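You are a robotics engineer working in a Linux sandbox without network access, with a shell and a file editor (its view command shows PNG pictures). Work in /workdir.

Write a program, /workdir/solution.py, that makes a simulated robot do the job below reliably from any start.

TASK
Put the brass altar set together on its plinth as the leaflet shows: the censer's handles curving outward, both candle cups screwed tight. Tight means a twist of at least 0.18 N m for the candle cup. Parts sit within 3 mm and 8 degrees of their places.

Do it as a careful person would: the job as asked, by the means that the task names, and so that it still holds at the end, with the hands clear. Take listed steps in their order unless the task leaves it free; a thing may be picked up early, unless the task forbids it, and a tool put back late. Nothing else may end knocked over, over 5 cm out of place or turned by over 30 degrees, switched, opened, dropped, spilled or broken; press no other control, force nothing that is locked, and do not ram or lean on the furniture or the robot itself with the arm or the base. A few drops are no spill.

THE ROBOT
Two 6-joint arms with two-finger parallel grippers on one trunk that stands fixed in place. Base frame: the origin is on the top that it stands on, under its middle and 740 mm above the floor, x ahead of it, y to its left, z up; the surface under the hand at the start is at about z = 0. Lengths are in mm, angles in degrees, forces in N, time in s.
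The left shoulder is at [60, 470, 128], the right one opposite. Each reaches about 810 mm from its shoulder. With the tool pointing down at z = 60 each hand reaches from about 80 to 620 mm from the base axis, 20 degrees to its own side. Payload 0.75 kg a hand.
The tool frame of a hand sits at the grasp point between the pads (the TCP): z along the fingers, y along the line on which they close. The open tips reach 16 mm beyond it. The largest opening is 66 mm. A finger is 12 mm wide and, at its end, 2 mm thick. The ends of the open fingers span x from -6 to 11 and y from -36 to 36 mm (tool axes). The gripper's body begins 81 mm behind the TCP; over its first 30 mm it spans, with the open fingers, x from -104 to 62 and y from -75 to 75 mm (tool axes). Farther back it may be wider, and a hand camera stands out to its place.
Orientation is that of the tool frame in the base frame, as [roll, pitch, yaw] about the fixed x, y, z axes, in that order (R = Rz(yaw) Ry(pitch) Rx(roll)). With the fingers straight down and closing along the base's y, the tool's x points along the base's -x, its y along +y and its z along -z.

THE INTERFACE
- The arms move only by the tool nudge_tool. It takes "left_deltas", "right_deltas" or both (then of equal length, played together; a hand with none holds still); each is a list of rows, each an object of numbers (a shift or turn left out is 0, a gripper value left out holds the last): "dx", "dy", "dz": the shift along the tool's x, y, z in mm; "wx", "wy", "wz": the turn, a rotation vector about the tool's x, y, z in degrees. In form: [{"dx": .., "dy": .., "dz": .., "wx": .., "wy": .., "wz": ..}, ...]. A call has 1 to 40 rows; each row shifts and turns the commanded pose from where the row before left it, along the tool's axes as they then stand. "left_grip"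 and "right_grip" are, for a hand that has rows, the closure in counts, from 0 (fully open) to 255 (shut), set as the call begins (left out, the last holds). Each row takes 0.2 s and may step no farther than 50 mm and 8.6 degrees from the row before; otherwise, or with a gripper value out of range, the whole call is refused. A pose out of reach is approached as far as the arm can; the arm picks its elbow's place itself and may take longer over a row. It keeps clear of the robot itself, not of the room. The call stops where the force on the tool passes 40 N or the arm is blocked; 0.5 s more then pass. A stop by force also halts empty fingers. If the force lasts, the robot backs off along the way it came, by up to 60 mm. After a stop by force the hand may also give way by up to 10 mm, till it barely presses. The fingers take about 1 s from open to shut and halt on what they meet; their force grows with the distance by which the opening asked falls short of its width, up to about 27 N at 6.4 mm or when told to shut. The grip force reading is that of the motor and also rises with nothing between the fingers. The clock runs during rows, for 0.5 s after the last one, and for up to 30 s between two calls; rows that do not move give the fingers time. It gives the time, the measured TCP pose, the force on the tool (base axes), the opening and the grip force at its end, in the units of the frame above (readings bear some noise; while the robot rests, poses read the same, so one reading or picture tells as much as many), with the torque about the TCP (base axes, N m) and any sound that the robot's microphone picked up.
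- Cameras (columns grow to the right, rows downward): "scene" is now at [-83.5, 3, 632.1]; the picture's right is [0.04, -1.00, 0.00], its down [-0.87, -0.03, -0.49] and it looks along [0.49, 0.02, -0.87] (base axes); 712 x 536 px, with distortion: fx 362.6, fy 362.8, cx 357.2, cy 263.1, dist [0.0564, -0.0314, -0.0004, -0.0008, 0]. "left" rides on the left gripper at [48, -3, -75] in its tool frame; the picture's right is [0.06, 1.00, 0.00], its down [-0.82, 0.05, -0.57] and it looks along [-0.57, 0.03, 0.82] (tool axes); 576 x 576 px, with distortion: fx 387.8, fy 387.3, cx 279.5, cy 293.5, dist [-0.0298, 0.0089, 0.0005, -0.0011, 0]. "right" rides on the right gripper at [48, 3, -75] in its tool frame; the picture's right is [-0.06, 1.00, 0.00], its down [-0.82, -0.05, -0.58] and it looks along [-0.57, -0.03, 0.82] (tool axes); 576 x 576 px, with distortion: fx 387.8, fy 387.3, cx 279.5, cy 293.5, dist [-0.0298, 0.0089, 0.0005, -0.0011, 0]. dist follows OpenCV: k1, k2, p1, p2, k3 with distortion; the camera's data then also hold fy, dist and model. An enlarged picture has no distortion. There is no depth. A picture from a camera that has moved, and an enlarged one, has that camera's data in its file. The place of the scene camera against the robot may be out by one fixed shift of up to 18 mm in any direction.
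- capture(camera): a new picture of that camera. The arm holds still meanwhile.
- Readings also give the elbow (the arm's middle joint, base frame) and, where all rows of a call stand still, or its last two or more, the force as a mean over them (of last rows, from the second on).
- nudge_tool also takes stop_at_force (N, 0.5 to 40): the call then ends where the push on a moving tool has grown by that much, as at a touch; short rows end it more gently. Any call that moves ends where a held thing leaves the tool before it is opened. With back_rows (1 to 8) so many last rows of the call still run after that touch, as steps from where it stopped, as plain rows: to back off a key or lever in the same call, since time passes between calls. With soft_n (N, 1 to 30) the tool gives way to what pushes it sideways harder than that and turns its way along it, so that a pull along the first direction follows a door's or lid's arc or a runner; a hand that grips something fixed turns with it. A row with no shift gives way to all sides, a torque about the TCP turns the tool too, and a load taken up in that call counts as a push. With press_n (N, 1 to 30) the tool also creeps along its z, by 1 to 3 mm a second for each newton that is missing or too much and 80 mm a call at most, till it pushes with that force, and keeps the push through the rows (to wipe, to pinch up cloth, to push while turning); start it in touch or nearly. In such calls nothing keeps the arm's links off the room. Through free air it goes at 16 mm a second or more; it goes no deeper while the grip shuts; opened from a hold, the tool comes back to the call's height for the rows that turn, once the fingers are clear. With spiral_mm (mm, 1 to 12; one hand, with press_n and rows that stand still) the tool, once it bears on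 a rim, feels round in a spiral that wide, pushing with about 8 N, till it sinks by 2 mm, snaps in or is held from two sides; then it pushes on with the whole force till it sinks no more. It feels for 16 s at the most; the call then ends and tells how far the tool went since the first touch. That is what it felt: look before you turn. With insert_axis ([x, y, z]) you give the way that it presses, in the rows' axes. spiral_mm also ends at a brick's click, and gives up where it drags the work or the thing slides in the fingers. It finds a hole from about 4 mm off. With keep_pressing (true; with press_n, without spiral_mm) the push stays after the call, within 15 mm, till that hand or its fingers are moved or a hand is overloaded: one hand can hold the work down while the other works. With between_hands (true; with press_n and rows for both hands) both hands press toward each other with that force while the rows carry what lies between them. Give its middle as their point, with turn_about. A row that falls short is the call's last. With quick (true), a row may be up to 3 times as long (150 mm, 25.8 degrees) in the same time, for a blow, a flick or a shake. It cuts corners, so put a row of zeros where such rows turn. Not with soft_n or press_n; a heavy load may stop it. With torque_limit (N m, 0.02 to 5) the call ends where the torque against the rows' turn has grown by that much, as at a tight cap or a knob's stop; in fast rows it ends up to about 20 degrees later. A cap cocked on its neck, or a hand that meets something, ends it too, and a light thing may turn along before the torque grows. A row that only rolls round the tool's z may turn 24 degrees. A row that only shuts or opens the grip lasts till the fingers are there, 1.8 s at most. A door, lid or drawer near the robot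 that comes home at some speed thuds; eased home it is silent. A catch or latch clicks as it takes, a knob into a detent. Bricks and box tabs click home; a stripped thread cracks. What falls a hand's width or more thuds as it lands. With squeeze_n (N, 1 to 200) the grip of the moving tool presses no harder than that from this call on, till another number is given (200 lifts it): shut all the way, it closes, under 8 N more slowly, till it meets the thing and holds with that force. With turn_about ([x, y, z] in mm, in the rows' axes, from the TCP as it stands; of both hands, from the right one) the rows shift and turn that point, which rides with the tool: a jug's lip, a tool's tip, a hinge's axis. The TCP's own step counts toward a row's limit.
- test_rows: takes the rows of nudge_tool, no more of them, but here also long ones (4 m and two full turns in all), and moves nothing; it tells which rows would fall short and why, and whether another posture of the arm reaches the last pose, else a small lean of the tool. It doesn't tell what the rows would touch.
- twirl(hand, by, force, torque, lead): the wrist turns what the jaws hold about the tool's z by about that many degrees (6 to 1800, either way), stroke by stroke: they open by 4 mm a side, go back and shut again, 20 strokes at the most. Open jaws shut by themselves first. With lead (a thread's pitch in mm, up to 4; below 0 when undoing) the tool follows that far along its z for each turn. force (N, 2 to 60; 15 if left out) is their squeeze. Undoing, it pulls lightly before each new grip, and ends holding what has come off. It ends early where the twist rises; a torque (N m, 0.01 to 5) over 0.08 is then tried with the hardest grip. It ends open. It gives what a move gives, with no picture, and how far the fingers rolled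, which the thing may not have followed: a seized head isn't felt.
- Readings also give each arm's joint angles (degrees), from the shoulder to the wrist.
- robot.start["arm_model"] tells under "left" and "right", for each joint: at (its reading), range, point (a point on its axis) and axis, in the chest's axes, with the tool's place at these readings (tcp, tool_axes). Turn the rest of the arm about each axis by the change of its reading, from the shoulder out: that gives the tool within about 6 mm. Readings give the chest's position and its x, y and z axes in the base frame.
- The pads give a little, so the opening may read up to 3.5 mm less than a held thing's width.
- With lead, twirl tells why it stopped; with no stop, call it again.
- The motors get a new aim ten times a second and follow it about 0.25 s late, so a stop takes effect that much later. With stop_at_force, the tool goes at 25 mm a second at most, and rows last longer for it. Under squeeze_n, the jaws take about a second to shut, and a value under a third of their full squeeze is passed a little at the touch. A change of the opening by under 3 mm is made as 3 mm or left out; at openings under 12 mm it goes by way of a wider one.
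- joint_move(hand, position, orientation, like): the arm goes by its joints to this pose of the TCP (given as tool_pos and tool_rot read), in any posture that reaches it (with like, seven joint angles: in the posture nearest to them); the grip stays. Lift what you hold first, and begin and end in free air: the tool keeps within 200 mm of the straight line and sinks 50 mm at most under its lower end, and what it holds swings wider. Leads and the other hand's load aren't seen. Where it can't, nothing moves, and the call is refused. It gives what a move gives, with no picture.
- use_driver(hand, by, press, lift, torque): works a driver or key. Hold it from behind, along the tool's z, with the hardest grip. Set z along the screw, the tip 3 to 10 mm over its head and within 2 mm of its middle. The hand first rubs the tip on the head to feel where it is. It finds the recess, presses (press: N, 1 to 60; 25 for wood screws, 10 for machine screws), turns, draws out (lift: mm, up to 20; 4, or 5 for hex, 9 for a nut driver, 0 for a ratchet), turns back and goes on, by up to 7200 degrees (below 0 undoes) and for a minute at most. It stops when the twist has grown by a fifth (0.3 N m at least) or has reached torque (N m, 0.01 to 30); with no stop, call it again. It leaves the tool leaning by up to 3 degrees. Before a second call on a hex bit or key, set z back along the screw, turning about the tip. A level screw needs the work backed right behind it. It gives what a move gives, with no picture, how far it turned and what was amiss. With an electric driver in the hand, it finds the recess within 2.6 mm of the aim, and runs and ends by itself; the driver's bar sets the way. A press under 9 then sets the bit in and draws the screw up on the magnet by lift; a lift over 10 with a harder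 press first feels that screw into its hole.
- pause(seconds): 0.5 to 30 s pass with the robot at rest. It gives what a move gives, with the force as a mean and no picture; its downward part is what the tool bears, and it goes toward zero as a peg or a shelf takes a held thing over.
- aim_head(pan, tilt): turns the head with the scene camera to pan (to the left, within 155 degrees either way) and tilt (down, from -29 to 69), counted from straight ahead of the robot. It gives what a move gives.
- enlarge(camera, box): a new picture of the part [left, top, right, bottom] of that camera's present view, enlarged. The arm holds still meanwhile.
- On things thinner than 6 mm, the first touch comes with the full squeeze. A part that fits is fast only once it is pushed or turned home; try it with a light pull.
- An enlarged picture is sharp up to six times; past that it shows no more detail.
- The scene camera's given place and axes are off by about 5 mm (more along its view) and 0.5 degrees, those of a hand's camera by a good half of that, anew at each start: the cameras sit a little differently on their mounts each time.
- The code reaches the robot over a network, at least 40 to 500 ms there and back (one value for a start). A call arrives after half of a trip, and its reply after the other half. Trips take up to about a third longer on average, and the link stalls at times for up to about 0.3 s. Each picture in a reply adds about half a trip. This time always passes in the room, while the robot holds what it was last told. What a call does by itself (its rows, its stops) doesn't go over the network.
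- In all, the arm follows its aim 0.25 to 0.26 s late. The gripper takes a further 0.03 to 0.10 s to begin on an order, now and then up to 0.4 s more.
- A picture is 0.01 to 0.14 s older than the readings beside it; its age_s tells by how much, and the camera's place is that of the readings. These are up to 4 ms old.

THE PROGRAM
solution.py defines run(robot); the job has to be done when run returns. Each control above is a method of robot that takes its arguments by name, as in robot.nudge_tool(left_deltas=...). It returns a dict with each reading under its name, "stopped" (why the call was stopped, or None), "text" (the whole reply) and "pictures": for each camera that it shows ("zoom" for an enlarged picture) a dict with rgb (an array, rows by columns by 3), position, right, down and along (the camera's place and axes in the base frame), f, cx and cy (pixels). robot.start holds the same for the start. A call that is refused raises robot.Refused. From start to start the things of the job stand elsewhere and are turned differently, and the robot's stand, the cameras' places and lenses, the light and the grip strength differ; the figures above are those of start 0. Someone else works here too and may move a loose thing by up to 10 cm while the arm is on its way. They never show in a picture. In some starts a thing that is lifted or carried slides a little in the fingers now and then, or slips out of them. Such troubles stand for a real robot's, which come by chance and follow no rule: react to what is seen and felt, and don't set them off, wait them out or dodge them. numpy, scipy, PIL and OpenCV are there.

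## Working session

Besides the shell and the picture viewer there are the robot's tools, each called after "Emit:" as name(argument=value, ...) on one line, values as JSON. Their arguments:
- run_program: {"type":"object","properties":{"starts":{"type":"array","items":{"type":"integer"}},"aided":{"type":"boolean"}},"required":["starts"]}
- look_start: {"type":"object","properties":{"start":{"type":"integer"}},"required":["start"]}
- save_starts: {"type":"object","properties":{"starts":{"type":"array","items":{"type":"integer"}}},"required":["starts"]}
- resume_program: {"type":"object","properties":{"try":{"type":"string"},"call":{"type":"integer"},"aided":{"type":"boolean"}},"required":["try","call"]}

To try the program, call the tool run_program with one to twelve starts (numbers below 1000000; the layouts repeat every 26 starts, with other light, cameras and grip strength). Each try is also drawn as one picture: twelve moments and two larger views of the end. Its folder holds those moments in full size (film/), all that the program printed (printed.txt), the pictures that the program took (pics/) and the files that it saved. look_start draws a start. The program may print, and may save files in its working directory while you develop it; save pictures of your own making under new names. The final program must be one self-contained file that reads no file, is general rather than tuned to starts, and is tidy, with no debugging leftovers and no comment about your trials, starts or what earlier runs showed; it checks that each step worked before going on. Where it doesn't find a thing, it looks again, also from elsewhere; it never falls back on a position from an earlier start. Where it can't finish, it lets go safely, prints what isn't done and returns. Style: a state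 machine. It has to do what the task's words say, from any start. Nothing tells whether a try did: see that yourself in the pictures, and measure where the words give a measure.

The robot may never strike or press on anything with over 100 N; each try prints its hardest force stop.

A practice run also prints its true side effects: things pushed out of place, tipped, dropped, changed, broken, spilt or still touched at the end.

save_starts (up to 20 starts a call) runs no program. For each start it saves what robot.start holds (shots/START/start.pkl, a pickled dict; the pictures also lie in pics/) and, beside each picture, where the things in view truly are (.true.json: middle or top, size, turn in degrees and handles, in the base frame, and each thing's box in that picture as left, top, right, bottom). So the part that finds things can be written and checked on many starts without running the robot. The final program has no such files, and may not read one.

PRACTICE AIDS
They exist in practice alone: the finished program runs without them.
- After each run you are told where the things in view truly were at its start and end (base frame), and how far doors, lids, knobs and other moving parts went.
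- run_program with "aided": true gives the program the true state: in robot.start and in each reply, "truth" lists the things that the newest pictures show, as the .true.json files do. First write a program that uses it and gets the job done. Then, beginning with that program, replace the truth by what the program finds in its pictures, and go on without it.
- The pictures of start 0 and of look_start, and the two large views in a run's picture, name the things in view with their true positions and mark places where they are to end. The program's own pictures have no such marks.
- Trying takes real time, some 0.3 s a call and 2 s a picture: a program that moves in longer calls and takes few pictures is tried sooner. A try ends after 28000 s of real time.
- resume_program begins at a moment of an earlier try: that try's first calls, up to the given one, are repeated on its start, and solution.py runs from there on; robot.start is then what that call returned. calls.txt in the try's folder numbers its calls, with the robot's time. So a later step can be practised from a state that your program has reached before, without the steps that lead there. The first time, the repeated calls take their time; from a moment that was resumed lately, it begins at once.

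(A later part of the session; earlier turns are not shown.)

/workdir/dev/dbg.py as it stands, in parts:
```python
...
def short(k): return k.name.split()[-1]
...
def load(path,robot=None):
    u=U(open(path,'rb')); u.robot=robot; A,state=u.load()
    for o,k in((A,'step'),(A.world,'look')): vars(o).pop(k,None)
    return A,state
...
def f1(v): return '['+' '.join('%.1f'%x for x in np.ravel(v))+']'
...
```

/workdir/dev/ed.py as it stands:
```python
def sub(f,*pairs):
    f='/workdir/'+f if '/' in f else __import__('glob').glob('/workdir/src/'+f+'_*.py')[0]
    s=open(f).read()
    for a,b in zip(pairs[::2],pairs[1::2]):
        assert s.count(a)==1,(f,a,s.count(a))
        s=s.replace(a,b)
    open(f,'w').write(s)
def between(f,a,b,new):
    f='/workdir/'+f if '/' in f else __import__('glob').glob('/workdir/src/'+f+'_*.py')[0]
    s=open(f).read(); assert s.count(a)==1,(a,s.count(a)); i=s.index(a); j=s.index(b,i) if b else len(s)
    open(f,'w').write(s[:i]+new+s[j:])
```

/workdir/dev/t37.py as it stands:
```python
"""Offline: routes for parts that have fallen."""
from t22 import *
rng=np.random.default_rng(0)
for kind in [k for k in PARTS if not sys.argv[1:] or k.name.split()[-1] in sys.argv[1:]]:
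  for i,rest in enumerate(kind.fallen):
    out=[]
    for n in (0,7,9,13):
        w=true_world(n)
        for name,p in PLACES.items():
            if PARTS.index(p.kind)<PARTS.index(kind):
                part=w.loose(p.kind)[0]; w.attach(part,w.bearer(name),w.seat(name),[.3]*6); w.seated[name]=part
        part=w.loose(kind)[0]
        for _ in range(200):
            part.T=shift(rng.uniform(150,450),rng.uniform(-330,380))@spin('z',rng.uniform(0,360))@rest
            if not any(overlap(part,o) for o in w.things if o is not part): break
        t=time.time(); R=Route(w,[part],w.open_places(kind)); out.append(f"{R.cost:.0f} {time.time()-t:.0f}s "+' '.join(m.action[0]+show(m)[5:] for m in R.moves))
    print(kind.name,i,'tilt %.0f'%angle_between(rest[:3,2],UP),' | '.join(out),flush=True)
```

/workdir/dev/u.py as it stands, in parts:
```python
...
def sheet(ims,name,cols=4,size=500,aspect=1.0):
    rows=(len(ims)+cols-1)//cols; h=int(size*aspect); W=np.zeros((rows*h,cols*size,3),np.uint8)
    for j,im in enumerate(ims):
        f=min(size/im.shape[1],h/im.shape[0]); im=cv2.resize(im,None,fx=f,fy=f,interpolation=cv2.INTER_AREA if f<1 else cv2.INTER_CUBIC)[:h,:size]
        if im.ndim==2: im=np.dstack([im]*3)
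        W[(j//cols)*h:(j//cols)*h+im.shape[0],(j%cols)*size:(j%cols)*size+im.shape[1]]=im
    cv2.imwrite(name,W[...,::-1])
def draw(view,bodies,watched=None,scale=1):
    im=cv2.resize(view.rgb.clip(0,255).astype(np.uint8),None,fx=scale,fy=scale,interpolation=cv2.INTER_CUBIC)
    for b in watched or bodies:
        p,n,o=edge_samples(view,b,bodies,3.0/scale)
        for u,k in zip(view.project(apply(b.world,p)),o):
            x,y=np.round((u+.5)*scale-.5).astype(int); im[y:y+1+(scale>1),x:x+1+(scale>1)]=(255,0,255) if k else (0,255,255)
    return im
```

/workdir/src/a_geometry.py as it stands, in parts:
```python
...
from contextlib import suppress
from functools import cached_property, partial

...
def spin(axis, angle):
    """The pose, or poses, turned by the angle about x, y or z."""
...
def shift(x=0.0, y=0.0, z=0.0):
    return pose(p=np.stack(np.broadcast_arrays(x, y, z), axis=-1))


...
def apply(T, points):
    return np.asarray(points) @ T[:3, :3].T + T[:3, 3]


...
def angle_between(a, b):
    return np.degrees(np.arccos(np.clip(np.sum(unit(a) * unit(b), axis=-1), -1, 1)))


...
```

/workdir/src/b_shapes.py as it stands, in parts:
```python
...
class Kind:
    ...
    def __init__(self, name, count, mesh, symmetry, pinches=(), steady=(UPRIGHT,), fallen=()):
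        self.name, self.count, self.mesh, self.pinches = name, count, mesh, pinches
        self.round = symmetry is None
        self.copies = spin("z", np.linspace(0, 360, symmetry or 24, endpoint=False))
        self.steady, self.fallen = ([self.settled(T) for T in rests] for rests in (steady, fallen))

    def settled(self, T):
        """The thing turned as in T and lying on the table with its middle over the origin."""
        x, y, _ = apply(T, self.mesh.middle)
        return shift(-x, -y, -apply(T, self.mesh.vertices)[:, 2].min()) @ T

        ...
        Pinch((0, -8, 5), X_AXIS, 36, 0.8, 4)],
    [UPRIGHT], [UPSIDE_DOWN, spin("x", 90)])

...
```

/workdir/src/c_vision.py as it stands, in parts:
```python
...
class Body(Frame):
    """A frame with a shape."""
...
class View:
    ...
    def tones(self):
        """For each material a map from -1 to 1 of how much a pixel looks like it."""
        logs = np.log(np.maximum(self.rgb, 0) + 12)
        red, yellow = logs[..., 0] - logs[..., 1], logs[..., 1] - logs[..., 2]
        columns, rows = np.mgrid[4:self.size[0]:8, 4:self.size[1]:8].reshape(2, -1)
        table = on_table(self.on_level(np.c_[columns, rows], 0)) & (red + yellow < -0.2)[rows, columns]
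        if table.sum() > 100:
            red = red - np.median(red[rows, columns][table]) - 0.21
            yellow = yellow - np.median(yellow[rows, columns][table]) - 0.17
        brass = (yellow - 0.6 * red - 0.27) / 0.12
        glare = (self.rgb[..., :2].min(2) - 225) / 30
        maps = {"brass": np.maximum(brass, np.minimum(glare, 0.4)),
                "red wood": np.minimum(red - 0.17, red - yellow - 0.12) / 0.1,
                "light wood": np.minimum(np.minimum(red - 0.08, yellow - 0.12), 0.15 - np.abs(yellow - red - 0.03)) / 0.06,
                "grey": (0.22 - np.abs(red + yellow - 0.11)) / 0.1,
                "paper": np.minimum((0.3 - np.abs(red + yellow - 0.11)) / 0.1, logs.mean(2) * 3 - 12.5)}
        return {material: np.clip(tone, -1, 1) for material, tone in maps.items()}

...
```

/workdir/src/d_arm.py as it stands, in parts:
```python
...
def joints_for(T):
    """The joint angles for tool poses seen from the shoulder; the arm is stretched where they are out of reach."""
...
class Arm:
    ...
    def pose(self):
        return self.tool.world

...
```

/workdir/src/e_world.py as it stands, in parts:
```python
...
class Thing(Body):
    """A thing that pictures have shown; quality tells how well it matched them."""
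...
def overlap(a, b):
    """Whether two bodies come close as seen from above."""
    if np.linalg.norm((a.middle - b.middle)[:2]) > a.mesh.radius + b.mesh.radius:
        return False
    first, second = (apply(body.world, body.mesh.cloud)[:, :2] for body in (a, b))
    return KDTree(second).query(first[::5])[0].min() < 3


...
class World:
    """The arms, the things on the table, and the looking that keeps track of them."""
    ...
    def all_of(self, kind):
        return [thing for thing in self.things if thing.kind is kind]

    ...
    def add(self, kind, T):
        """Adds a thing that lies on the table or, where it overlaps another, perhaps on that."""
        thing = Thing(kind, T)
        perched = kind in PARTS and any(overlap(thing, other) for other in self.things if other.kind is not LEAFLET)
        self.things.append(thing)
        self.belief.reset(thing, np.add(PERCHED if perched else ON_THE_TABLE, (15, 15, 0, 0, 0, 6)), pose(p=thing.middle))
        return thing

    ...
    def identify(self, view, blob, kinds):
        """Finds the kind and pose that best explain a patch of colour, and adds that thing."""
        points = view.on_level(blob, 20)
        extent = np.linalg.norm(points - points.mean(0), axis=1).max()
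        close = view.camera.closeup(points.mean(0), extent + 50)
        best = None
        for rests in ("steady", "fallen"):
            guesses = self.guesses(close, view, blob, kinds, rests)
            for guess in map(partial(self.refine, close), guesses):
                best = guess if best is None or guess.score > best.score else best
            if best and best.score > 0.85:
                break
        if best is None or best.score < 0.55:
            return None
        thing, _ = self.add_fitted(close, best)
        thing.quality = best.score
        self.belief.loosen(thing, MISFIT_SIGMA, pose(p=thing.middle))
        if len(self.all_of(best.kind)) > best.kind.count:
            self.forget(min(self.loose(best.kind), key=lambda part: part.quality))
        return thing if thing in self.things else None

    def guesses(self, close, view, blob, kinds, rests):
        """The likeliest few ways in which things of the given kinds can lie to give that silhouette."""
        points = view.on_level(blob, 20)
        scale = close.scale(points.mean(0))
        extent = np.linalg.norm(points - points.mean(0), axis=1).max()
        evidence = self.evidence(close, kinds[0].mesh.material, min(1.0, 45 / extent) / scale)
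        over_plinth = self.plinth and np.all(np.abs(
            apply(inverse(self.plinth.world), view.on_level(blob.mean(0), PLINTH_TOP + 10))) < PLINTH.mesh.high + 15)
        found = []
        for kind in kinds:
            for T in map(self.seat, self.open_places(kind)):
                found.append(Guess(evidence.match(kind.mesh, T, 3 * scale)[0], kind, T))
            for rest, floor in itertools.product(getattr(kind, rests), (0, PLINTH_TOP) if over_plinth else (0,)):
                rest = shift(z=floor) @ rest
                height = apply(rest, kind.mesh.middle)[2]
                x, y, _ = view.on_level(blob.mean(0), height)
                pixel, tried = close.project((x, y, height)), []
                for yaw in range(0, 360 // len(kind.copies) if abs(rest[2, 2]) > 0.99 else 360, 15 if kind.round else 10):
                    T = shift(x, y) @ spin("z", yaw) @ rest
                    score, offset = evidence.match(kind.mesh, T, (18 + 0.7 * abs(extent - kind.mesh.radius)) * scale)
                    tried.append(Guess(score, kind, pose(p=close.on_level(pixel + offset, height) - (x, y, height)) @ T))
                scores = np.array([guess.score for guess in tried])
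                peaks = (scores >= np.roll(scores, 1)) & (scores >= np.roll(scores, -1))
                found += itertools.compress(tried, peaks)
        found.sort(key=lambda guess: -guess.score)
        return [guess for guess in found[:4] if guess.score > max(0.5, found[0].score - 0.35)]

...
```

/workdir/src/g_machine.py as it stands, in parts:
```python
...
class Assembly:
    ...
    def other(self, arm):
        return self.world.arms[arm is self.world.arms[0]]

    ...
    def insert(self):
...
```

View /tmp/x.png

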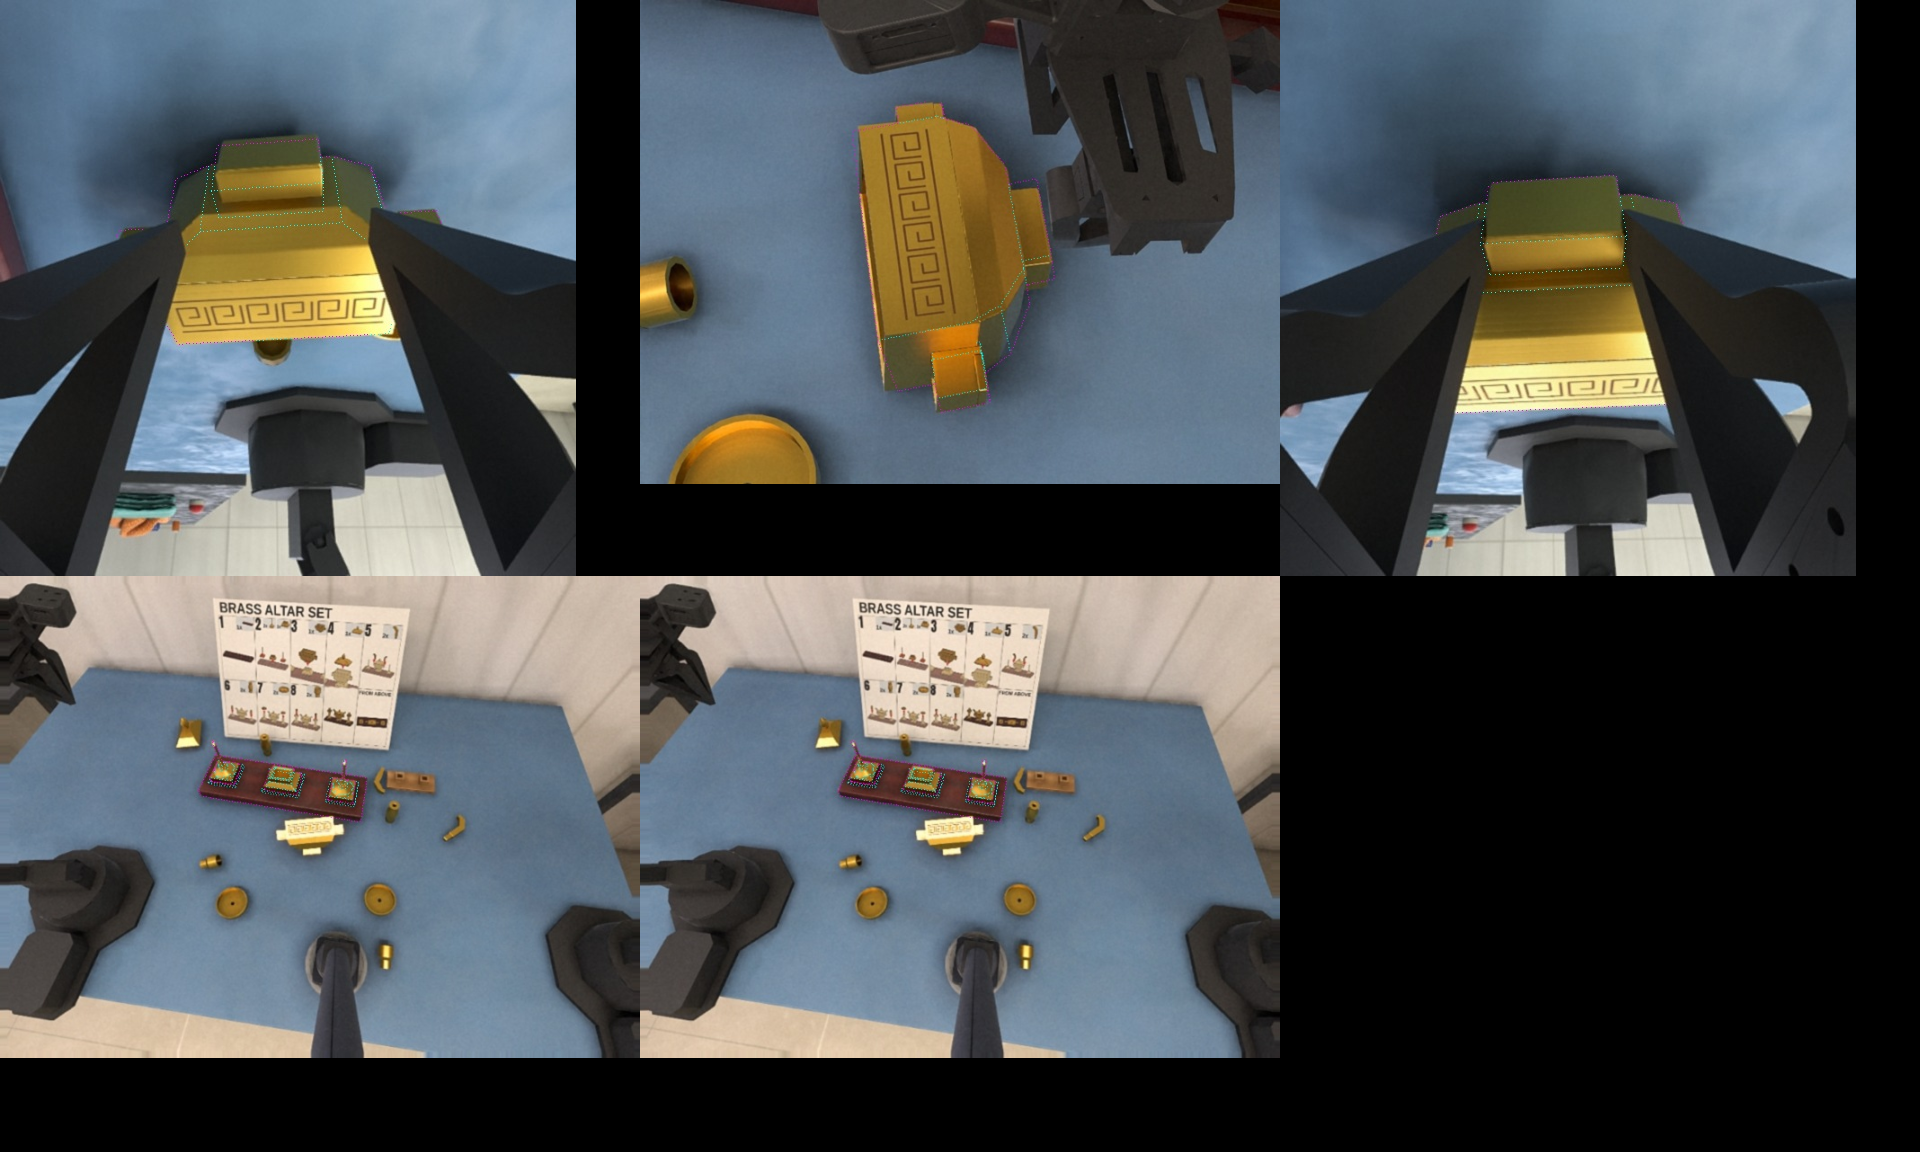

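```bash
cd /workdir; sed -n 1,40p dev/t20.py; cat dev/u.py | head -50; ls runs/021_start65/pics | sed -n 1,24p | tr '\n' ' '; ls runs/021_start65/snap | head -12 | tr '\n' ' '
```

```text
from u import *
from e_world import *
class Fake:
    Refused=Exception
        s.start,s.log=pickle.load(open(path+'/log.pkl','rb')); s.n=0
    def capture(s,camera): return [r for n,k,r in s.log if n=='capture' and k['camera']==camera][0]
    def enlarge(s,camera,box):
        s.n+=1
        return min([(np.abs(np.array(k['box'])-box).sum(),i,r) for i,(n,k,r) in enumerate(s.log) if n=='enlarge'])[2]
def report(w,truth):
    E=[]
    for o in truth:
        k=BY[o['name']]; c=w.all_of(k)
        if not c: print('MISSING',o['name']); continue
        t=min(c,key=lambda t:np.linalg.norm(t.middle-o['centre'])); T=truth_pose(o)
        ang=min(gap(T@C,t.world)[1] for C in k.copies) if not k.round else angle_between(T[:3,2],t.world[:3,2])
        print(f"{k.name[:16]:16s} q {t.quality:.2f} err {t.middle-o['centre']} ang {ang:.1f}")
if __name__=='__main__':
  ims=[]
  for p in sys.argv[1:]:
    r=Fake(p); w=World(r)
    for a in w.arms: a.take([x for n,k,x in r.log if n=='aim_head'][-1])
    t=time.time(); v=w.overview(); w.survey(v); print(time.time()-t,r.n,len(w.things))
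    report(w,pickle.load(open(p+'/truth.pkl','rb')))
    ims.append(draw(v,w.bodies,scale=2))
  sheet([i[:800,200:1300] for i in ims],'/tmp/x.png',2,900,.73)
import sys; sys.path.insert(0,'/workdir/src')
from c_vision import *
import pickle,json,time
np.set_printoptions(precision=2,suppress=True,linewidth=200)
BY={**{k.name:k for k in PARTS},'altar plinth':PLINTH,'handle block':BLOCK,'altar set leaflet':LEAFLET}
MESH={n:k.mesh for n,k in BY.items()}
def truth_pose(o):
    m=MESH[o['name']]; R=spin('z',o['yaw'])
    if o['name']=='candle cup' and o.get('tilt',0)>20: R=spin('z',o['yaw']+180)@spin('y',o['tilt'])
    if o['name']=='censer handle': R=R@spin('x',90)
    return pose(R[:3,:3],np.array(o['centre'])-R[:3,:3]@m.middle)
def shot(n): return pickle.load(open(f'/workdir/shots/{n}/start.pkl','rb')),json.load(open(f'/workdir/shots/{n}/pics/000_scene.true.json'))['things']
def sheet(ims,name,cols=4,size=500,aspect=1.0):
    rows=(len(ims)+cols-1)//cols; h=int(size*aspect); W=np.zeros((rows*h,cols*size,3),np.uint8)
    for j,im in enumerate(ims):
        f=min(size/im.shape[1],h/im.shape[0]); im=cv2.resize(im,None,fx=f,fy=f,interpolation=cv2.INTER_AREA if f<1 else cv2.INTER_CUBIC)[:h,:size]
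        if im.ndim==2: im=np.dstack([im]*3)
        W[(j//cols)*h:(j//cols)*h+im.shape[0],(j%cols)*size:(j%cols)*size+im.shape[1]]=im
    cv2.imwrite(name,W[...,::-1])
def draw(view,bodies,watched=None,scale=1):
    im=cv2.resize(view.rgb.clip(0,255).astype(np.uint8),None,fx=scale,fy=scale,interpolation=cv2.INTER_CUBIC)
    for b in watched or bodies:
        p,n,o=edge_samples(view,b,bodies,3.0/scale)
        for u,k in zip(view.project(apply(b.world,p)),o):
            x,y=np.round((u+.5)*scale-.5).astype(int); im[y:y+1+(scale>1),x:x+1+(scale>1)]=(255,0,255) if k else (0,255,255)
    return im
217_zoom.json 217_zoom.png 221_right.json 221_right.png 222_zoom.json 222_zoom.png 232_right.json 232_right.png 238_scene.json 238_scene.png 239_zoom.json 239_zoom.png 241_scene.json 241_scene.png 242_zoom.json 242_zoom.png 243_zoom.json 243_zoom.png 245_scene.json 245_scene.png 246_zoom.json 246_zoom.png 248_scene.json 248_scene.png 0184_choose.pkl 0184_reach.pkl 0188_grasp.pkl 0198_decide.pkl 0198_hand_over.pkl 0199_recover.pkl 0199_survey.pkl 0204_choose.pkl 0204_search.pkl 0208_survey.pkl 0211_choose.pkl 0211_search.pkl 
```

```bash
cd /workdir; cat runs/021_start65/pics/239_zoom.json | head -c 600; echo; sed -n 236,240p runs/021_start65/calls.txt; cat dev/log.py; python - <<'E'
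import pickle
L=pickle.load(open('/workdir/runs/021_start65/log.pkl','rb'))
for i,(n,k,r) in enumerate(L[13:24]): print(i+13,n,str(k)[:80])
E
```

```text
{"position": [-80.4, 11.3, 635.7], "right": [0.1406, -0.9901, 0.0], "down": [-0.839, -0.1191, -0.531], "along": [0.5257, 0.0746, -0.8474], "f": 1802.0, "cx": 415.5, "cy": 113.4, "age_s": 0.049}
236 439.9 s enlarge
237 441.4 s capture
238 442.1 s enlarge
239 449.0 s nudge_tool
240 450.4 s aim_head
"""A robot wrapper that records every picture, and a replayer."""
import pickle,sys,time
class Recorder:
    def __init__(s,robot): s._r=robot; s.start=robot.start; s.Refused=robot.Refused; s.log=[]; s.truth=robot.start.get('truth'); s.clock=0
    def __getattr__(s,name):
        f=getattr(s._r,name)
        def g(**k):
            r=f(**k); s.log.append((name,k,r)); s.clock=r.get('clock',s.clock)
            if r.get('truth'): s.truth=r['truth']
            return r
        return g
    def dump(s,name='log.pkl'): pickle.dump((s.start,s.log),open(name,'wb'))
13 capture {'camera': 'right'}
14 nudge_tool {'right_deltas': [{'dx': 12.004447461721327, 'dy': 4.681833337596686, 'dz': 10.7
15 joint_move {'hand': 'right', 'position': [199.64353003980625, 66.25570159262998, 177.602379
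16 nudge_tool {'right_deltas': [{'dx': -0.8747855093427006, 'dy': -5.320677748414965, 'dz': -9
17 aim_head {'pan': 8, 'tilt': 58}
18 capture {'camera': 'scene'}
19 enlarge {'camera': 'scene', 'box': [290, 240, 400, 350]}
20 aim_head {'pan': 45, 'tilt': 58}
21 capture {'camera': 'scene'}
22 enlarge {'camera': 'scene', 'box': [418, 262, 549, 394]}
23 enlarge {'camera': 'scene', 'box': [372, 105, 470, 204]}
```

View /workdir/runs/021_start65/pics/239_zoom.png

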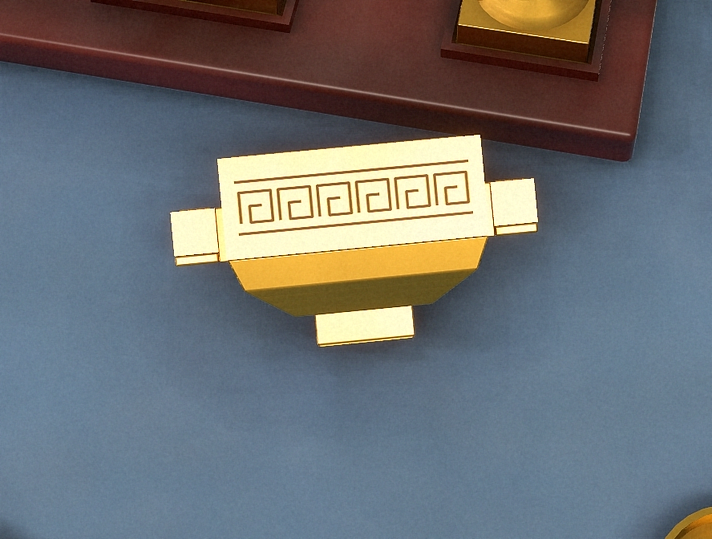

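```bash
cd /workdir/dev; cat > t54.py <<'E'
from u import *
import glob
fs=sorted(glob.glob('/workdir/shots/*/pics/000_scene.png'))+[sorted(glob.glob(d+'/pics/*scene.png'))[0] for d in sorted(glob.glob('/workdir/runs/02*_start*')+glob.glob('/workdir/runs/019*_start*')) if glob.glob(d+'/pics/*scene.png')]
for f in fs:
    im=cv2.GaussianBlur(cv2.imread(f)[...,::-1].astype(np.float32),(0,0),.6); m=im[...,:2].min(2)>238
    n,l,st,c=cv2.connectedComponentsWithStats(m.astype(np.uint8)); big=[i for i in range(1,n) if st[i,4]>60]
    if big: print(f.split('/')[3],' '.join(f"{st[i,4]}@{c[i].astype(int).tolist()}:{np.median(im[l==i],0).astype(int).tolist()}".replace(' ','') for i in sorted(big,key=lambda i:-st[i,4])[:3]))
E
python t54.py | cut -c1-170
```

```text
0 187@[176,205]:[254,250,152]
1 1618@[461,502]:[245,240,225] 222@[239,504]:[243,240,228] 181@[387,497]:[245,241,229]
10 659@[331,79]:[239,244,237] 398@[399,100]:[238,243,235] 262@[430,84]:[238,243,236]
12 96@[274,266]:[250,241,143]
13 3959@[243,521]:[253,243,220] 462@[340,13]:[246,240,229] 279@[308,18]:[245,240,228]
14 112@[294,169]:[254,253,165]
16 1839@[265,523]:[249,242,219] 600@[404,529]:[249,241,218] 424@[455,529]:[249,241,219]
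17 2087@[355,51]:[246,243,233] 1154@[378,87]:[244,240,230] 1037@[341,84]:[244,241,231]
21 2114@[242,524]:[248,242,219] 126@[270,185]:[254,254,159]
22 42410@[182,471]:[254,250,225] 8009@[323,48]:[254,254,253] 5447@[482,509]:[254,252,227]
24 5493@[373,58]:[254,250,231] 1357@[403,77]:[254,248,229] 1098@[367,70]:[254,247,228]
25 2198@[249,524]:[243,245,230] 77@[337,69]:[240,247,243] 73@[293,289]:[254,243,121]
3 24900@[186,496]:[254,250,218] 12157@[343,107]:[253,253,243] 2909@[453,521]:[254,251,218]
9 149@[206,528]:[245,243,226]
019_start28 365@[280,529]:[241,239,223] 315@[226,528]:[242,239,224] 150@[211,517]:[243,240,226]
019_start44 312@[185,523]:[245,247,236] 99@[208,521]:[239,240,227] 78@[231,529]:[239,240,227]
019_start46 1067@[306,522]:[242,248,233] 887@[229,498]:[240,246,230] 525@[211,484]:[241,247,232]
020_start58 412@[315,102]:[240,239,235] 386@[266,127]:[240,239,235] 240@[220,97]:[245,245,244]
020_start59 3700@[238,520]:[248,245,223] 2201@[436,63]:[247,248,236] 1346@[416,95]:[244,246,234]
020_start60 291@[294,69]:[238,238,225]
020_start61 3624@[256,521]:[253,243,220] 844@[440,19]:[244,239,226] 66@[430,49]:[243,238,225]
020_start62 1933@[238,515]:[249,244,226] 1106@[201,512]:[252,247,229] 1097@[306,524]:[246,241,222]
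020_start64 93@[276,210]:[254,240,149]
020_start65 185@[203,133]:[254,253,167]
020_start66 4612@[256,517]:[252,244,218] 99@[272,200]:[254,253,166]
021_start65 557@[344,281]:[254,249,197] 162@[205,183]:[254,252,174] 77@[346,305]:[254,251,189]
```

```bash
cd /workdir/dev; python - <<'E'
from ed import *
sub('c','''        glare = (self.rgb[..., :2].min(2) - 225) / 30
        maps = {"brass": np.maximum(brass, np.minimum(glare, 0.4)),''','''        glare = np.minimum((self.rgb[..., :2].min(2) - 225) / 30, np.maximum(self.rgb @ (0, 1, -1) - 30, 10) / 25)
        maps = {"brass": np.maximum(brass, glare.astype(np.float32)),''')
E
cat > rp.py <<'E'
"""Replays one state of a run offline from its snapshot, with the recorded replies: rp.py RUN snapname"""
from dbg import *
class Replay:
    Refused=KeyboardInterrupt
    def __init__(s,run,n):
        s.log=pickle.load(open(run+'/log.pkl','rb')); base=int(sorted(os.listdir(run+'/snap'))[0][:4]); s.i=n-base
        fs=sorted(glob.glob(run+'/pics/*.png'),key=lambda f:int(os.path.basename(f).split('_')[0])); idx=[i for i,e in enumerate(s.log) if e[0] in('capture','enlarge')]
        s.files=dict(zip(idx,fs[-len(idx):]))
    def __getattr__(s,name):
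        def g(**k):
            while s.log[s.i][0]!=name:
                if name not in('enlarge',) and s.log[s.i][0]=='enlarge': s.i+=1
                elif name=='enlarge': s.i-=1; print('  (no such enlargement)')
                else: raise SystemExit(f'{name} vs {s.log[s.i][0]}')
            r=dict(s.log[s.i][2])
            if s.i in s.files:
                f=s.files[s.i]; p=json.load(open(f[:-3]+'json')); p['rgb']=cv2.imread(f)[...,::-1]; r['pictures']={f.split('_')[-1][:-4]:p}
            s.i+=1; return r
        return g
def replay(run,snap):
    run=sorted(glob.glob('/workdir/runs/'+run+'*'))[0]; f=sorted(glob.glob(run+'/snap/'+snap+'*'))[0]
    return load(f,Replay(run,int(os.path.basename(f)[:4])))
if __name__=='__main__':
    ims=[]; _r=World.refine
    def refine(s,view,g):
        o=_r(s,view,g); print('      guess',short(g.kind),'%.2f -> %.2f'%(g.score,o.score),f1(apply(o.pose,o.kind.mesh.middle)),'tilt %.0f'%angle_between(o.pose[:3,2],UP))
        b=Body(o.kind.mesh,o.pose); ims.append(draw(view,s.bodies+[b],[b])); return o
    World.refine=refine
    for snap in sys.argv[2:]:
        A,state=replay(sys.argv[1],snap); print(snap,state); print(getattr(A,state)())
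    if ims: sheet(ims[:12],'/tmp/x.png',4,400,.8)
E
python rp.py 021 0199_survey 0233_search 0242_search 2>&1 | cut -c1-150
```

```text
0199_survey survey
      guess bowl 1.13 -> 0.39 [220.2 71.2 36.0] tilt 0
      guess lid 1.02 -> 0.28 [238.3 92.3 30.2] tilt 0
      guess lid 0.97 -> 0.29 [239.9 63.8 42.6] tilt 8
      guess lid 0.83 -> 0.39 [242.6 63.8 48.7] tilt 18
      guess bowl 1.32 -> 0.37 [233.9 76.9 28.1] tilt 90
      guess bowl 1.16 -> 0.35 [235.3 76.5 36.0] tilt 180
      guess bowl 1.11 -> 0.38 [252.0 80.8 28.1] tilt 90
      guess lid 1.10 -> 0.30 [241.9 79.5 26.8] tilt 151
   found nothing at [234.2 76.5 20.0] n1170
<bound method Assembly.choose of <g_machine.Assembly object at 0x7f61bd1d97f0>>
0233_search search
      guess bowl 1.12 -> 0.46 [243.4 104.1 36.0] tilt 0
      guess lid 1.09 -> 0.37 [245.2 78.1 30.2] tilt 0
      guess stand 1.04 -> 0.36 [242.8 94.8 19.0] tilt 0
      guess stand 0.97 -> 0.31 [244.3 94.3 19.0] tilt 0
      guess lid 1.28 -> 0.38 [256.0 108.2 26.8] tilt 151
      guess bowl 1.21 -> 0.43 [246.5 79.4 36.0] tilt 180
      guess lid 1.16 -> 0.54 [248.5 80.8 21.3] tilt 133
      guess lid 1.13 -> 0.31 [259.7 89.3 21.3] tilt 133
   found nothing at [244.8 85.7 20.0] n8917
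      guess bowl 1.12 -> 0.39 [220.1 71.2 36.0] tilt 0
      guess lid 1.02 -> 0.27 [238.3 92.6 30.2] tilt 0
      guess lid 0.97 -> 0.29 [241.8 63.4 34.8] tilt 5
      guess lid 0.83 -> 0.39 [245.1 64.3 43.2] tilt 23
      guess bowl 1.32 -> 0.37 [233.9 76.8 28.1] tilt 90
      guess bowl 1.16 -> 0.33 [234.9 76.1 36.0] tilt 180
      guess lid 1.12 -> 0.43 [239.1 80.0 26.9] tilt 151
      guess bowl 1.11 -> 0.36 [252.0 80.7 28.1] tilt 90
   found nothing at [235.1 77.1 20.0] n1217
<bound method Assembly.survey of <g_machine.Assembly object at 0x7f61bd19b4d0>>
0242_search search
      guess stand 1.12 -> 0.34 [251.3 68.0 19.0] tilt 0
      guess lid 1.10 -> 0.44 [248.3 77.0 30.2] tilt 0
      guess stand 1.09 -> 0.46 [251.3 72.8 19.0] tilt 0
      guess stand 1.00 -> 0.32 [247.3 58.2 19.0] tilt 0
      guess stand 1.17 -> 0.40 [251.6 50.0 26.0] tilt 90
      guess lid 1.16 -> 0.59 [260.4 50.4 26.8] tilt 151
      guess stand 1.13 -> 0.40 [258.5 45.3 36.0] tilt 90
      guess stand 1.13 -> 0.37 [246.1 49.7 36.0] tilt 90
   forget lid [259.5 53.2 26.8]
   found nothing at [251.1 62.1 20.0] n4335
      guess bowl 1.12 -> 0.39 [220.1 71.2 36.0] tilt 0
      guess lid 1.02 -> 0.26 [238.4 92.4 30.2] tilt 0
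      guess lid 0.98 -> 0.28 [243.1 63.9 36.8] tilt 8
      guess lid 0.83 -> 0.39 [246.0 64.6 40.7] tilt 23
      guess bowl 1.31 -> 0.36 [233.9 76.8 28.1] tilt 90
      guess bowl 1.16 -> 0.34 [236.8 76.8 36.0] tilt 180
      guess bowl 1.11 -> 0.33 [251.6 80.4 28.1] tilt 90
      guess lid 1.08 -> 0.30 [241.8 79.5 26.8] tilt 151
   found nothing at [234.3 78.1 20.0] n1181
<bound method Assembly.survey of <g_machine.Assembly object at 0x7f61bd19b110>>
```

View /tmp/x.png

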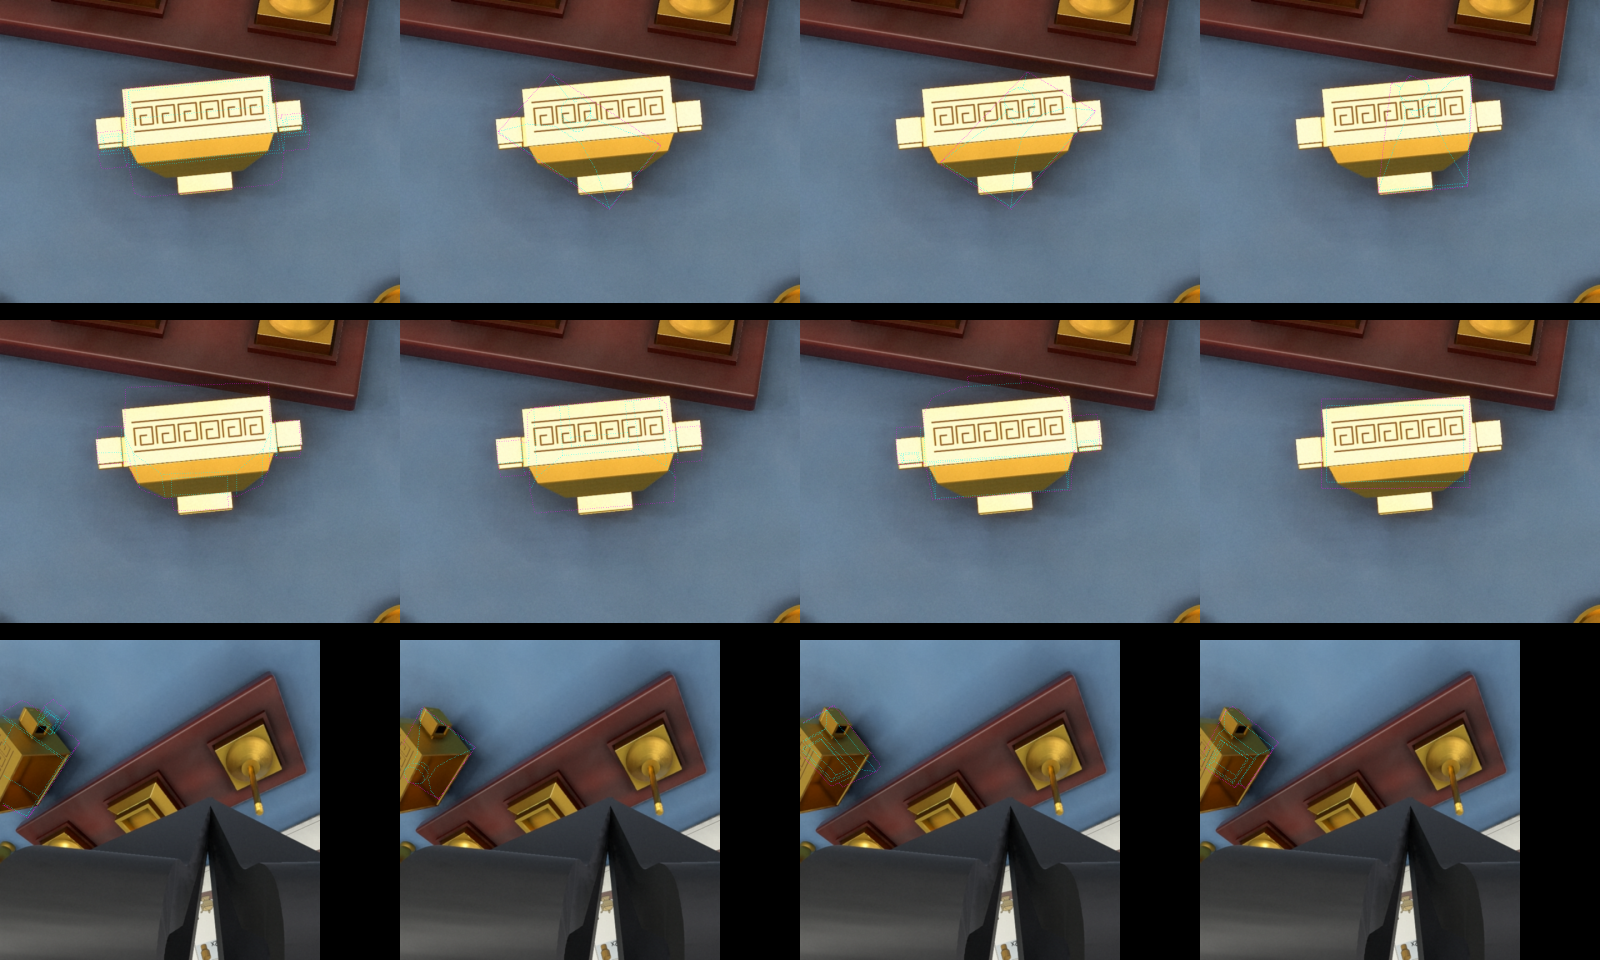

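```bash
cd /workdir/dev; python - <<'E'
from ed import *
sub('b','''        self.steady, self.fallen = ([self.settled(T) for T in rests] for rests in (steady, fallen))
''','''        tumbled = [spin("y", tilt) @ spin("z", turn) for tilt in np.arange(1, 11) * 18 for turn in np.linspace(
            0, 360 / len(self.copies), 1 + int(15 * np.sin(np.radians(tilt)) / len(self.copies)), endpoint=False)]
        self.steady, self.fallen, self.tumbled = ([self.settled(T) for T in rests] for rests in (steady, fallen, tumbled))
''')
sub('e','''        """Adds a thing that lies on the table or, where it overlaps another, perhaps on that."""
        thing = Thing(kind, T)
        perched = kind in PARTS and any(overlap(thing, other) for other in self.things if other.kind is not LEAFLET)
''','''        """Adds a thing that lies on the table or, where it is tilted or overlaps another, perhaps on that."""
        thing = Thing(kind, T)
        tilted = all(angle_between(T[2, :3], rest[2, :3]) > 5 for rest in kind.steady)
        perched = kind in PARTS and (tilted or any(overlap(thing, other) for other in self.things if other.kind is not LEAFLET))
''','''        best = None
        for rests in ("steady", "fallen"):
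            guesses = self.guesses(close, view, blob, kinds, rests)
            for guess in map(partial(self.refine, close), guesses):
                best = guess if best is None or guess.score > best.score else best
            if best and best.score > 0.85:
                break
        if best is None or best.score < 0.55:
            return None
''','''        guesses = self.guesses(close, view, blob, {kind: kind.steady for kind in kinds})
        if all(guess.score < 0.8 for guess in guesses):
            missing = {kind: kind.tumbled for kind in kinds if kind in PARTS and len(self.all_of(kind)) < kind.count}
            guesses += [guess._replace(score=guess.score - 0.08) for guess in self.guesses(close, view, blob, missing)]
        best = max(guesses, key=lambda guess: guess.score, default=None)
        if best is None or best.score < 0.55:
            return None
''','''    def guesses(self, close, view, blob, kinds, rests):
        """The likeliest few ways in which things of the given kinds can lie to give that silhouette."""
''','''    def guesses(self, close, view, blob, rests):
        """The likeliest few ways in which things can lie to give that silhouette, given some rests for each kind."""
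''','''        evidence = self.evidence(close, kinds[0].mesh.material, min(1.0, 45 / extent) / scale)
''','','''        for kind in kinds:
            for T in map(self.seat''','''        for kind in rests:
            evidence = self.evidence(close, kind.mesh.material, min(1.0, 45 / extent) / scale)
            for T in map(self.seat''','itertools.product(getattr(kind, rests), ','itertools.product(rests[kind], ',
'''        return [guess for guess in found[:4] if guess.score > max(0.5, found[0].score - 0.35)]''','''        return [self.refine(close, guess) for guess in found[:4] if guess.score > max(0.5, found[0].score - 0.35)]''')
sub('a','from functools import cached_property, partial','from functools import cached_property')
E
time python rp.py 021 0199_survey 0242_search 2>&1 | cut -c1-150
```

```text
0199_survey survey
      guess bowl 1.13 -> 0.39 [220.2 71.2 36.0] tilt 0
      guess lid 1.02 -> 0.28 [238.3 92.3 30.2] tilt 0
      guess lid 0.97 -> 0.29 [239.9 63.8 42.6] tilt 8
      guess lid 0.83 -> 0.39 [242.6 63.8 48.7] tilt 18
      guess bowl 1.45 -> 0.82 [230.9 75.5 29.4] tilt 59
      guess bowl 1.40 -> 0.83 [230.9 75.5 29.3] tilt 59
      guess bowl 1.37 -> 0.82 [231.0 75.4 29.2] tilt 59
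      guess bowl 1.36 -> 0.50 [232.3 79.7 24.8] tilt 73
   found bowl q0.75 [230.9 75.5 29.4] tilt 59
<bound method Assembly.choose of <g_machine.Assembly object at 0x7fd2a666d7f0>>
0242_search search
      guess stand 1.12 -> 0.34 [251.3 68.0 19.0] tilt 0
      guess lid 1.10 -> 0.44 [248.3 77.0 30.2] tilt 0
      guess stand 1.09 -> 0.46 [251.3 72.8 19.0] tilt 0
      guess stand 1.00 -> 0.32 [247.3 58.2 19.0] tilt 0
      guess bowl 1.12 -> 0.39 [246.0 31.0 63.0] tilt 78
      guess bowl 1.09 -> 0.55 [250.4 28.6 59.2] tilt 77
      guess bowl 1.08 -> 0.53 [252.1 -4.1 104.3] tilt 72
      guess bowl 1.08 -> 0.45 [249.9 43.2 43.5] tilt 56
   found nothing at [251.3 61.9 20.0] n4335
      guess bowl 1.12 -> 0.40 [219.3 74.5 36.0] tilt 0
      guess lid 1.02 -> 0.27 [238.2 91.6 30.2] tilt 0
      guess lid 0.98 -> 0.28 [243.0 63.7 37.4] tilt 9
      guess lid 0.83 -> 0.39 [247.1 66.4 38.4] tilt 20
      guess bowl 1.45 -> 0.81 [231.0 75.5 29.2] tilt 59
      guess bowl 1.39 -> 0.83 [230.9 75.4 29.4] tilt 59
      guess bowl 1.38 -> 0.82 [230.9 75.4 29.4] tilt 59
      guess bowl 1.35 -> 0.75 [234.2 74.2 21.2] tilt 63
   found bowl q0.75 [230.9 75.4 29.4] tilt 59
<bound method Assembly.survey of <g_machine.Assembly object at 0x7fd2a6637390>>
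real	0m8.892s
user	0m11.512s
sys	0m0.091s
```

```bash
cd /workdir/dev; python - <<'E'
from ed import *
sub('b','[UPRIGHT], [UPSIDE_DOWN, spin("x", 90)])','[UPRIGHT], [UPSIDE_DOWN, spin("x", 59.6), spin("x", 79.8)])')
E
python t37.py bowl | cut -c1-260; cd ..; cat > solution.py <<'E'
import sys; sys.path.insert(0,'/workdir/dev')
import dbg
def run(robot): dbg.run(robot,limit=5,snap='021*65/snap/0199_survey.pkl')
E
```

```text
censer bowl 0 tilt 180 5 2s tr20 or92 rl66 sl10 | 5 1s tr10 or101 rl69 sl0 | 5 1s tr20 or92 rl66 sl10 | 8 1s tl20 ol92 rr66 sr10 tl0 sl0
censer bowl 1 tilt 60 4 1s tl60 sl10 | 4 0s tl60 sl10 | 6 1s tr60 sr10 tl10 sl10 | 6 1s tr40 or40 rl61 sl10
censer bowl 2 tilt 80 8 1s tl30 ol50 rr60 sr0 tl10 sl10 | 5 1s tr30 or50 rl60 sl0 | 5 1s tr20 or40 rl61 sl10 | 8 1s tl20 ol40 rr61 sr10 tl0 sl0
```

Emit:
resume_program(try="021_start65", call=199)

```text
start 65: the program ran to its end; ended at 540 s after 87 calls; force stops 0; side effects: none; picture: runs/022_start65/film.png
truly, at the start (base frame, mm): altar plinth middle [357.0, 159.0, 15.0], turned -93.0 degrees; censer stand middle [244.0, 242.0, 19.0], turned 101.0 degrees; censer bowl middle [204.0, 58.0, 36.0], turned 49.0 degrees; censer lid middle [497.0, 436.0, 31.0], turned 15.0 degrees; censer handle middle [410.0, -65.0, 6.0], turned -107.0 degrees; candlestick foot middle [247.0, 427.0, 55.0], turned -87.0 degrees; candlestick stem middle [464.0, 223.0, 28.0], turned -75.0 degrees; drip dish middle [81.0, 203.0, 8.0], turned 78.0 degrees; censer handle middle [301.0, -219.0, 6.0], turned 41.0 degrees; candlestick foot middle [435.0, -299.0, 55.0], turned 80.0 degrees; candlestick stem middle [310.0, -86.0, 28.0], turned -15.0 degrees; drip dish middle [124.0, -70.0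, 8.0], turned -85.0 degrees; candle cup middle [154.0, 268.0, 13.0], turned 105.0 degrees; candle cup middle [26.0, -83.0, 13.0], turned -178.0 degrees; handle block middle [415.0, -130.0, 12.0], turned -90.0 degrees; altar set leaflet middle [602.0, 135.0, 133.0], turned -89.0 degrees
truly, at the end (base frame, mm): altar plinth middle [357.0, 159.0, 15.0], turned -93.0 degrees; censer stand middle [357.0, 159.0, 43.0], turned -93.0 degrees; censer bowl middle [357.0, 159.0, 86.0], turned 87.0 degrees; censer lid middle [356.0, 159.0, 146.0], turned 87.0 degrees; censer handle middle [410.0, -65.0, 6.0], turned -107.0 degrees; candlestick foot middle [365.0, 294.0, 79.0], turned -93.0 degrees; candlestick stem middle [464.0, 223.0, 28.0], turned -75.0 degrees; drip dish middle [81.0, 203.0, 8.0], turned 78.0 degrees; censer handle middle [301.0, -219.0, 6.0], turned 41.0 degrees; candlestick foot middle [350.0, 25.0, 79.0], turned 87.0 degrees; candlestick stem middle [310.0, -86.0, 28.0], turned -15.0 degrees; drip dish middle [124.0, -70.0, 8.0], turned -85.0 degrees; candle cup middle [154.0, 268.0, 13.0], turned 105.0 degrees; candle cup middle [26.0, -83.0, 13.0], turned -178.0 degrees; altar set leaflet middle [602.0, 135.0, 133.0], turned -89.0 degrees; handle block middle [415.0, -130.0, 12.0], turned -90.0 degrees

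[286 538s 164r] choose
```

```bash
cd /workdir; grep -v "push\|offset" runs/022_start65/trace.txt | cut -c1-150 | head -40
```

```text
[199 0s 0r] survey 
   look 1 s0.9 plinth:84 foot:62 stand:86 NOT foot
   found bowl q0.88 [191.5 104.3 26.5] tilt 59
[204 385s 11r] choose 
[204 385s 13r] reach take:l61 seat:l20 bowl
   look 2 s2.8 bowl:96/94 
[209 405s 26r] grasp 
      shut 55.7 of 56 force 29.9
   look 3 s0.4 bowl:91 
[218 420s 37r] decide 
[218 420s 37r] carry seat:l20 bowl
[221 443s 59r] align 
   look 4 s1.9 bowl:100/90/- plinth:-/87/- foot:-/96/- foot:85/87/- stand:-/96/- 
   look 5 s2.3 bowl:98/94/- plinth:-/89/- foot:-/92/- foot:91/94/- stand:-/93/- 
[235 460s 80r] insert 
   look 6 s1.5 bowl:99/91/- plinth:-/89/- foot:-/84/- foot:100/88/- stand:-/85/- 
[243 467s 93r] release 
   look 7 s1.3 bowl:100/92/- plinth:100/87/- foot:-/88/- foot:94/88/- stand:-/100/- 
[248 474s 101r] choose 
[248 474s 101r] reach take:l0 seat:l0 lid
   look 8 s3.1 lid:100/66 
[253 486s 111r] grasp 
      shut 18.2 of 19 force 29.6
   look 9 s0.5 lid:100 
[262 502s 121r] decide 
[262 502s 121r] carry seat:l0 lid
[264 513s 130r] align 
   look 10 s3.6 lid:98/75/- plinth:100/71/- foot:66/87/- stand:-/100/- bowl:100/89/- 
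   look 11 s1.4 lid:100/84/- plinth:100/77/- foot:70/91/- stand:-/94/- bowl:100/92/- 
[276 528s 149r] insert 
   look 12 s1.1 lid:99/92/- plinth:100/84/- foot:75/87/- stand:-/100/- bowl:-/91/- 
[281 531s 156r] release 
   look 13 s2.0 lid:95/89/- plinth:87/83/- foot:68/91/- stand:-/100/- bowl:45/92/- 
[286 538s 164r] choose 
```

```bash
cd /workdir/dev; cat > t55.py <<'E'
import pickle,glob,numpy as np,sys
from u import *
from d_arm import *
rows=[]
for d in sorted(glob.glob('/workdir/runs/020_start*')+glob.glob('/workdir/runs/019_start*')):
    L=pickle.load(open(d+'/log.pkl','rb'))
    for i,(n,k,r) in enumerate(L):
        if n!='nudge_tool': continue
        side='left' if 'left_deltas' in k else 'right'; j=r[side+'_joint angles']; F=np.array(r[side+'_force'])
        T=pose(Rotation.from_euler('xyz',r[side+'_tool_rot'],degrees=True).as_matrix(),r[side+'_tool_pos']); q=joints_for(shift(-60,-470*(1 if side=='left' else -1),-128)@T)
        rows.append((q[2],np.linalg.norm(F)))
        if r['stopped'] and 'force' in r['stopped']:
            print(d[-2:],i+1,side,q.round(),F,len(k[side+'_deltas']),r['stopped'][:70]); 
            print('     ',' '.join('%.0f'%np.linalg.norm([x['dx'],x['dy'],x['dz']]) for x in k[side+'_deltas'][:9]), 'before',L[i-1][2][side+'_force'])
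rows=np.array(rows)
for a in range(25,110,7):
    m=(rows[:,0]>=a)&(rows[:,0]<a+7)
    if m.any(): print(a,m.sum(),np.percentile(rows[m,1],[50,90,100]).round())
E
python t55.py | cut -c1-200
```

```text
44 292 right [ 69. -10. 146.   1.  44. 123.] [-0.6 -1.1  7. ] 7 stopped in row 7 (right hand): the force on the tool passed its limit 
      5 5 5 5 5 5 0 before [1.1, -0.8, 7.3]
44 304 right [ 63. -12. 149.  15.  40. -74.] [2.2 0.2 8.7] 7 stopped in row 7 (right hand): the force on the tool passed its limit 
      5 5 5 5 5 5 0 before [1.7, -1.2, 6.6]
44 317 right [ 69. -10. 147.   0.  44. 123.] [ 1.3 -0.1  7.8] 2 stopped in row 2 (right hand): the force on the tool passed its limit 
      2 0 before [0.6, -10.4, 36.5]
44 329 right [ 63. -12. 149.  15.  40. -74.] [ 0.6 -2.  10.4] 7 stopped in row 7 (right hand): the force on the tool passed its limit 
      5 5 5 5 5 5 0 before [1.8, -1.0, 6.4]
44 341 right [ 70. -10. 146.   0.  44. 124.] [ 0.8 -2.   8.7] 7 stopped in row 7 (right hand): the force on the tool passed its limit 
      5 5 5 5 5 5 0 before [-1.0, 0.8, 6.0]
44 353 right [ 63. -12. 149.  15.  40. -74.] [ 1.5 -1.1  8. ] 7 stopped in row 7 (right hand): the force on the tool passed its limit 
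      5 5 5 5 5 5 0 before [1.1, -2.0, 5.4]
44 365 right [ 32.   3. 147.  46.  59.  33.] [-1.  -2.2  2.9] 7 stopped in row 7 (right hand): the force on the tool passed its limit 
      5 5 5 5 5 5 0 before [1.8, -0.5, 6.3]
59 179 left [-81.  52.  44. -18.  49.  23.] [  1.9 -10.1   0.1] 40 stopped in row 4 (left hand): the force on the tool passed its limit aTraceback (most recent call last):
  File "/workdir/dev/t55.py", line 14, in <module>
    print('     ',' '.join('%.0f'%np.linalg.norm([x['dx'],x['dy'],x['dz']]) for x in k[side+'_deltas'][:9]), 'before',L[i-1][2][side+'_force'])
                                                                                                                      ~~~~~~~~~^^^^^^^^^^^^^^^
KeyError: 'left_force'
```

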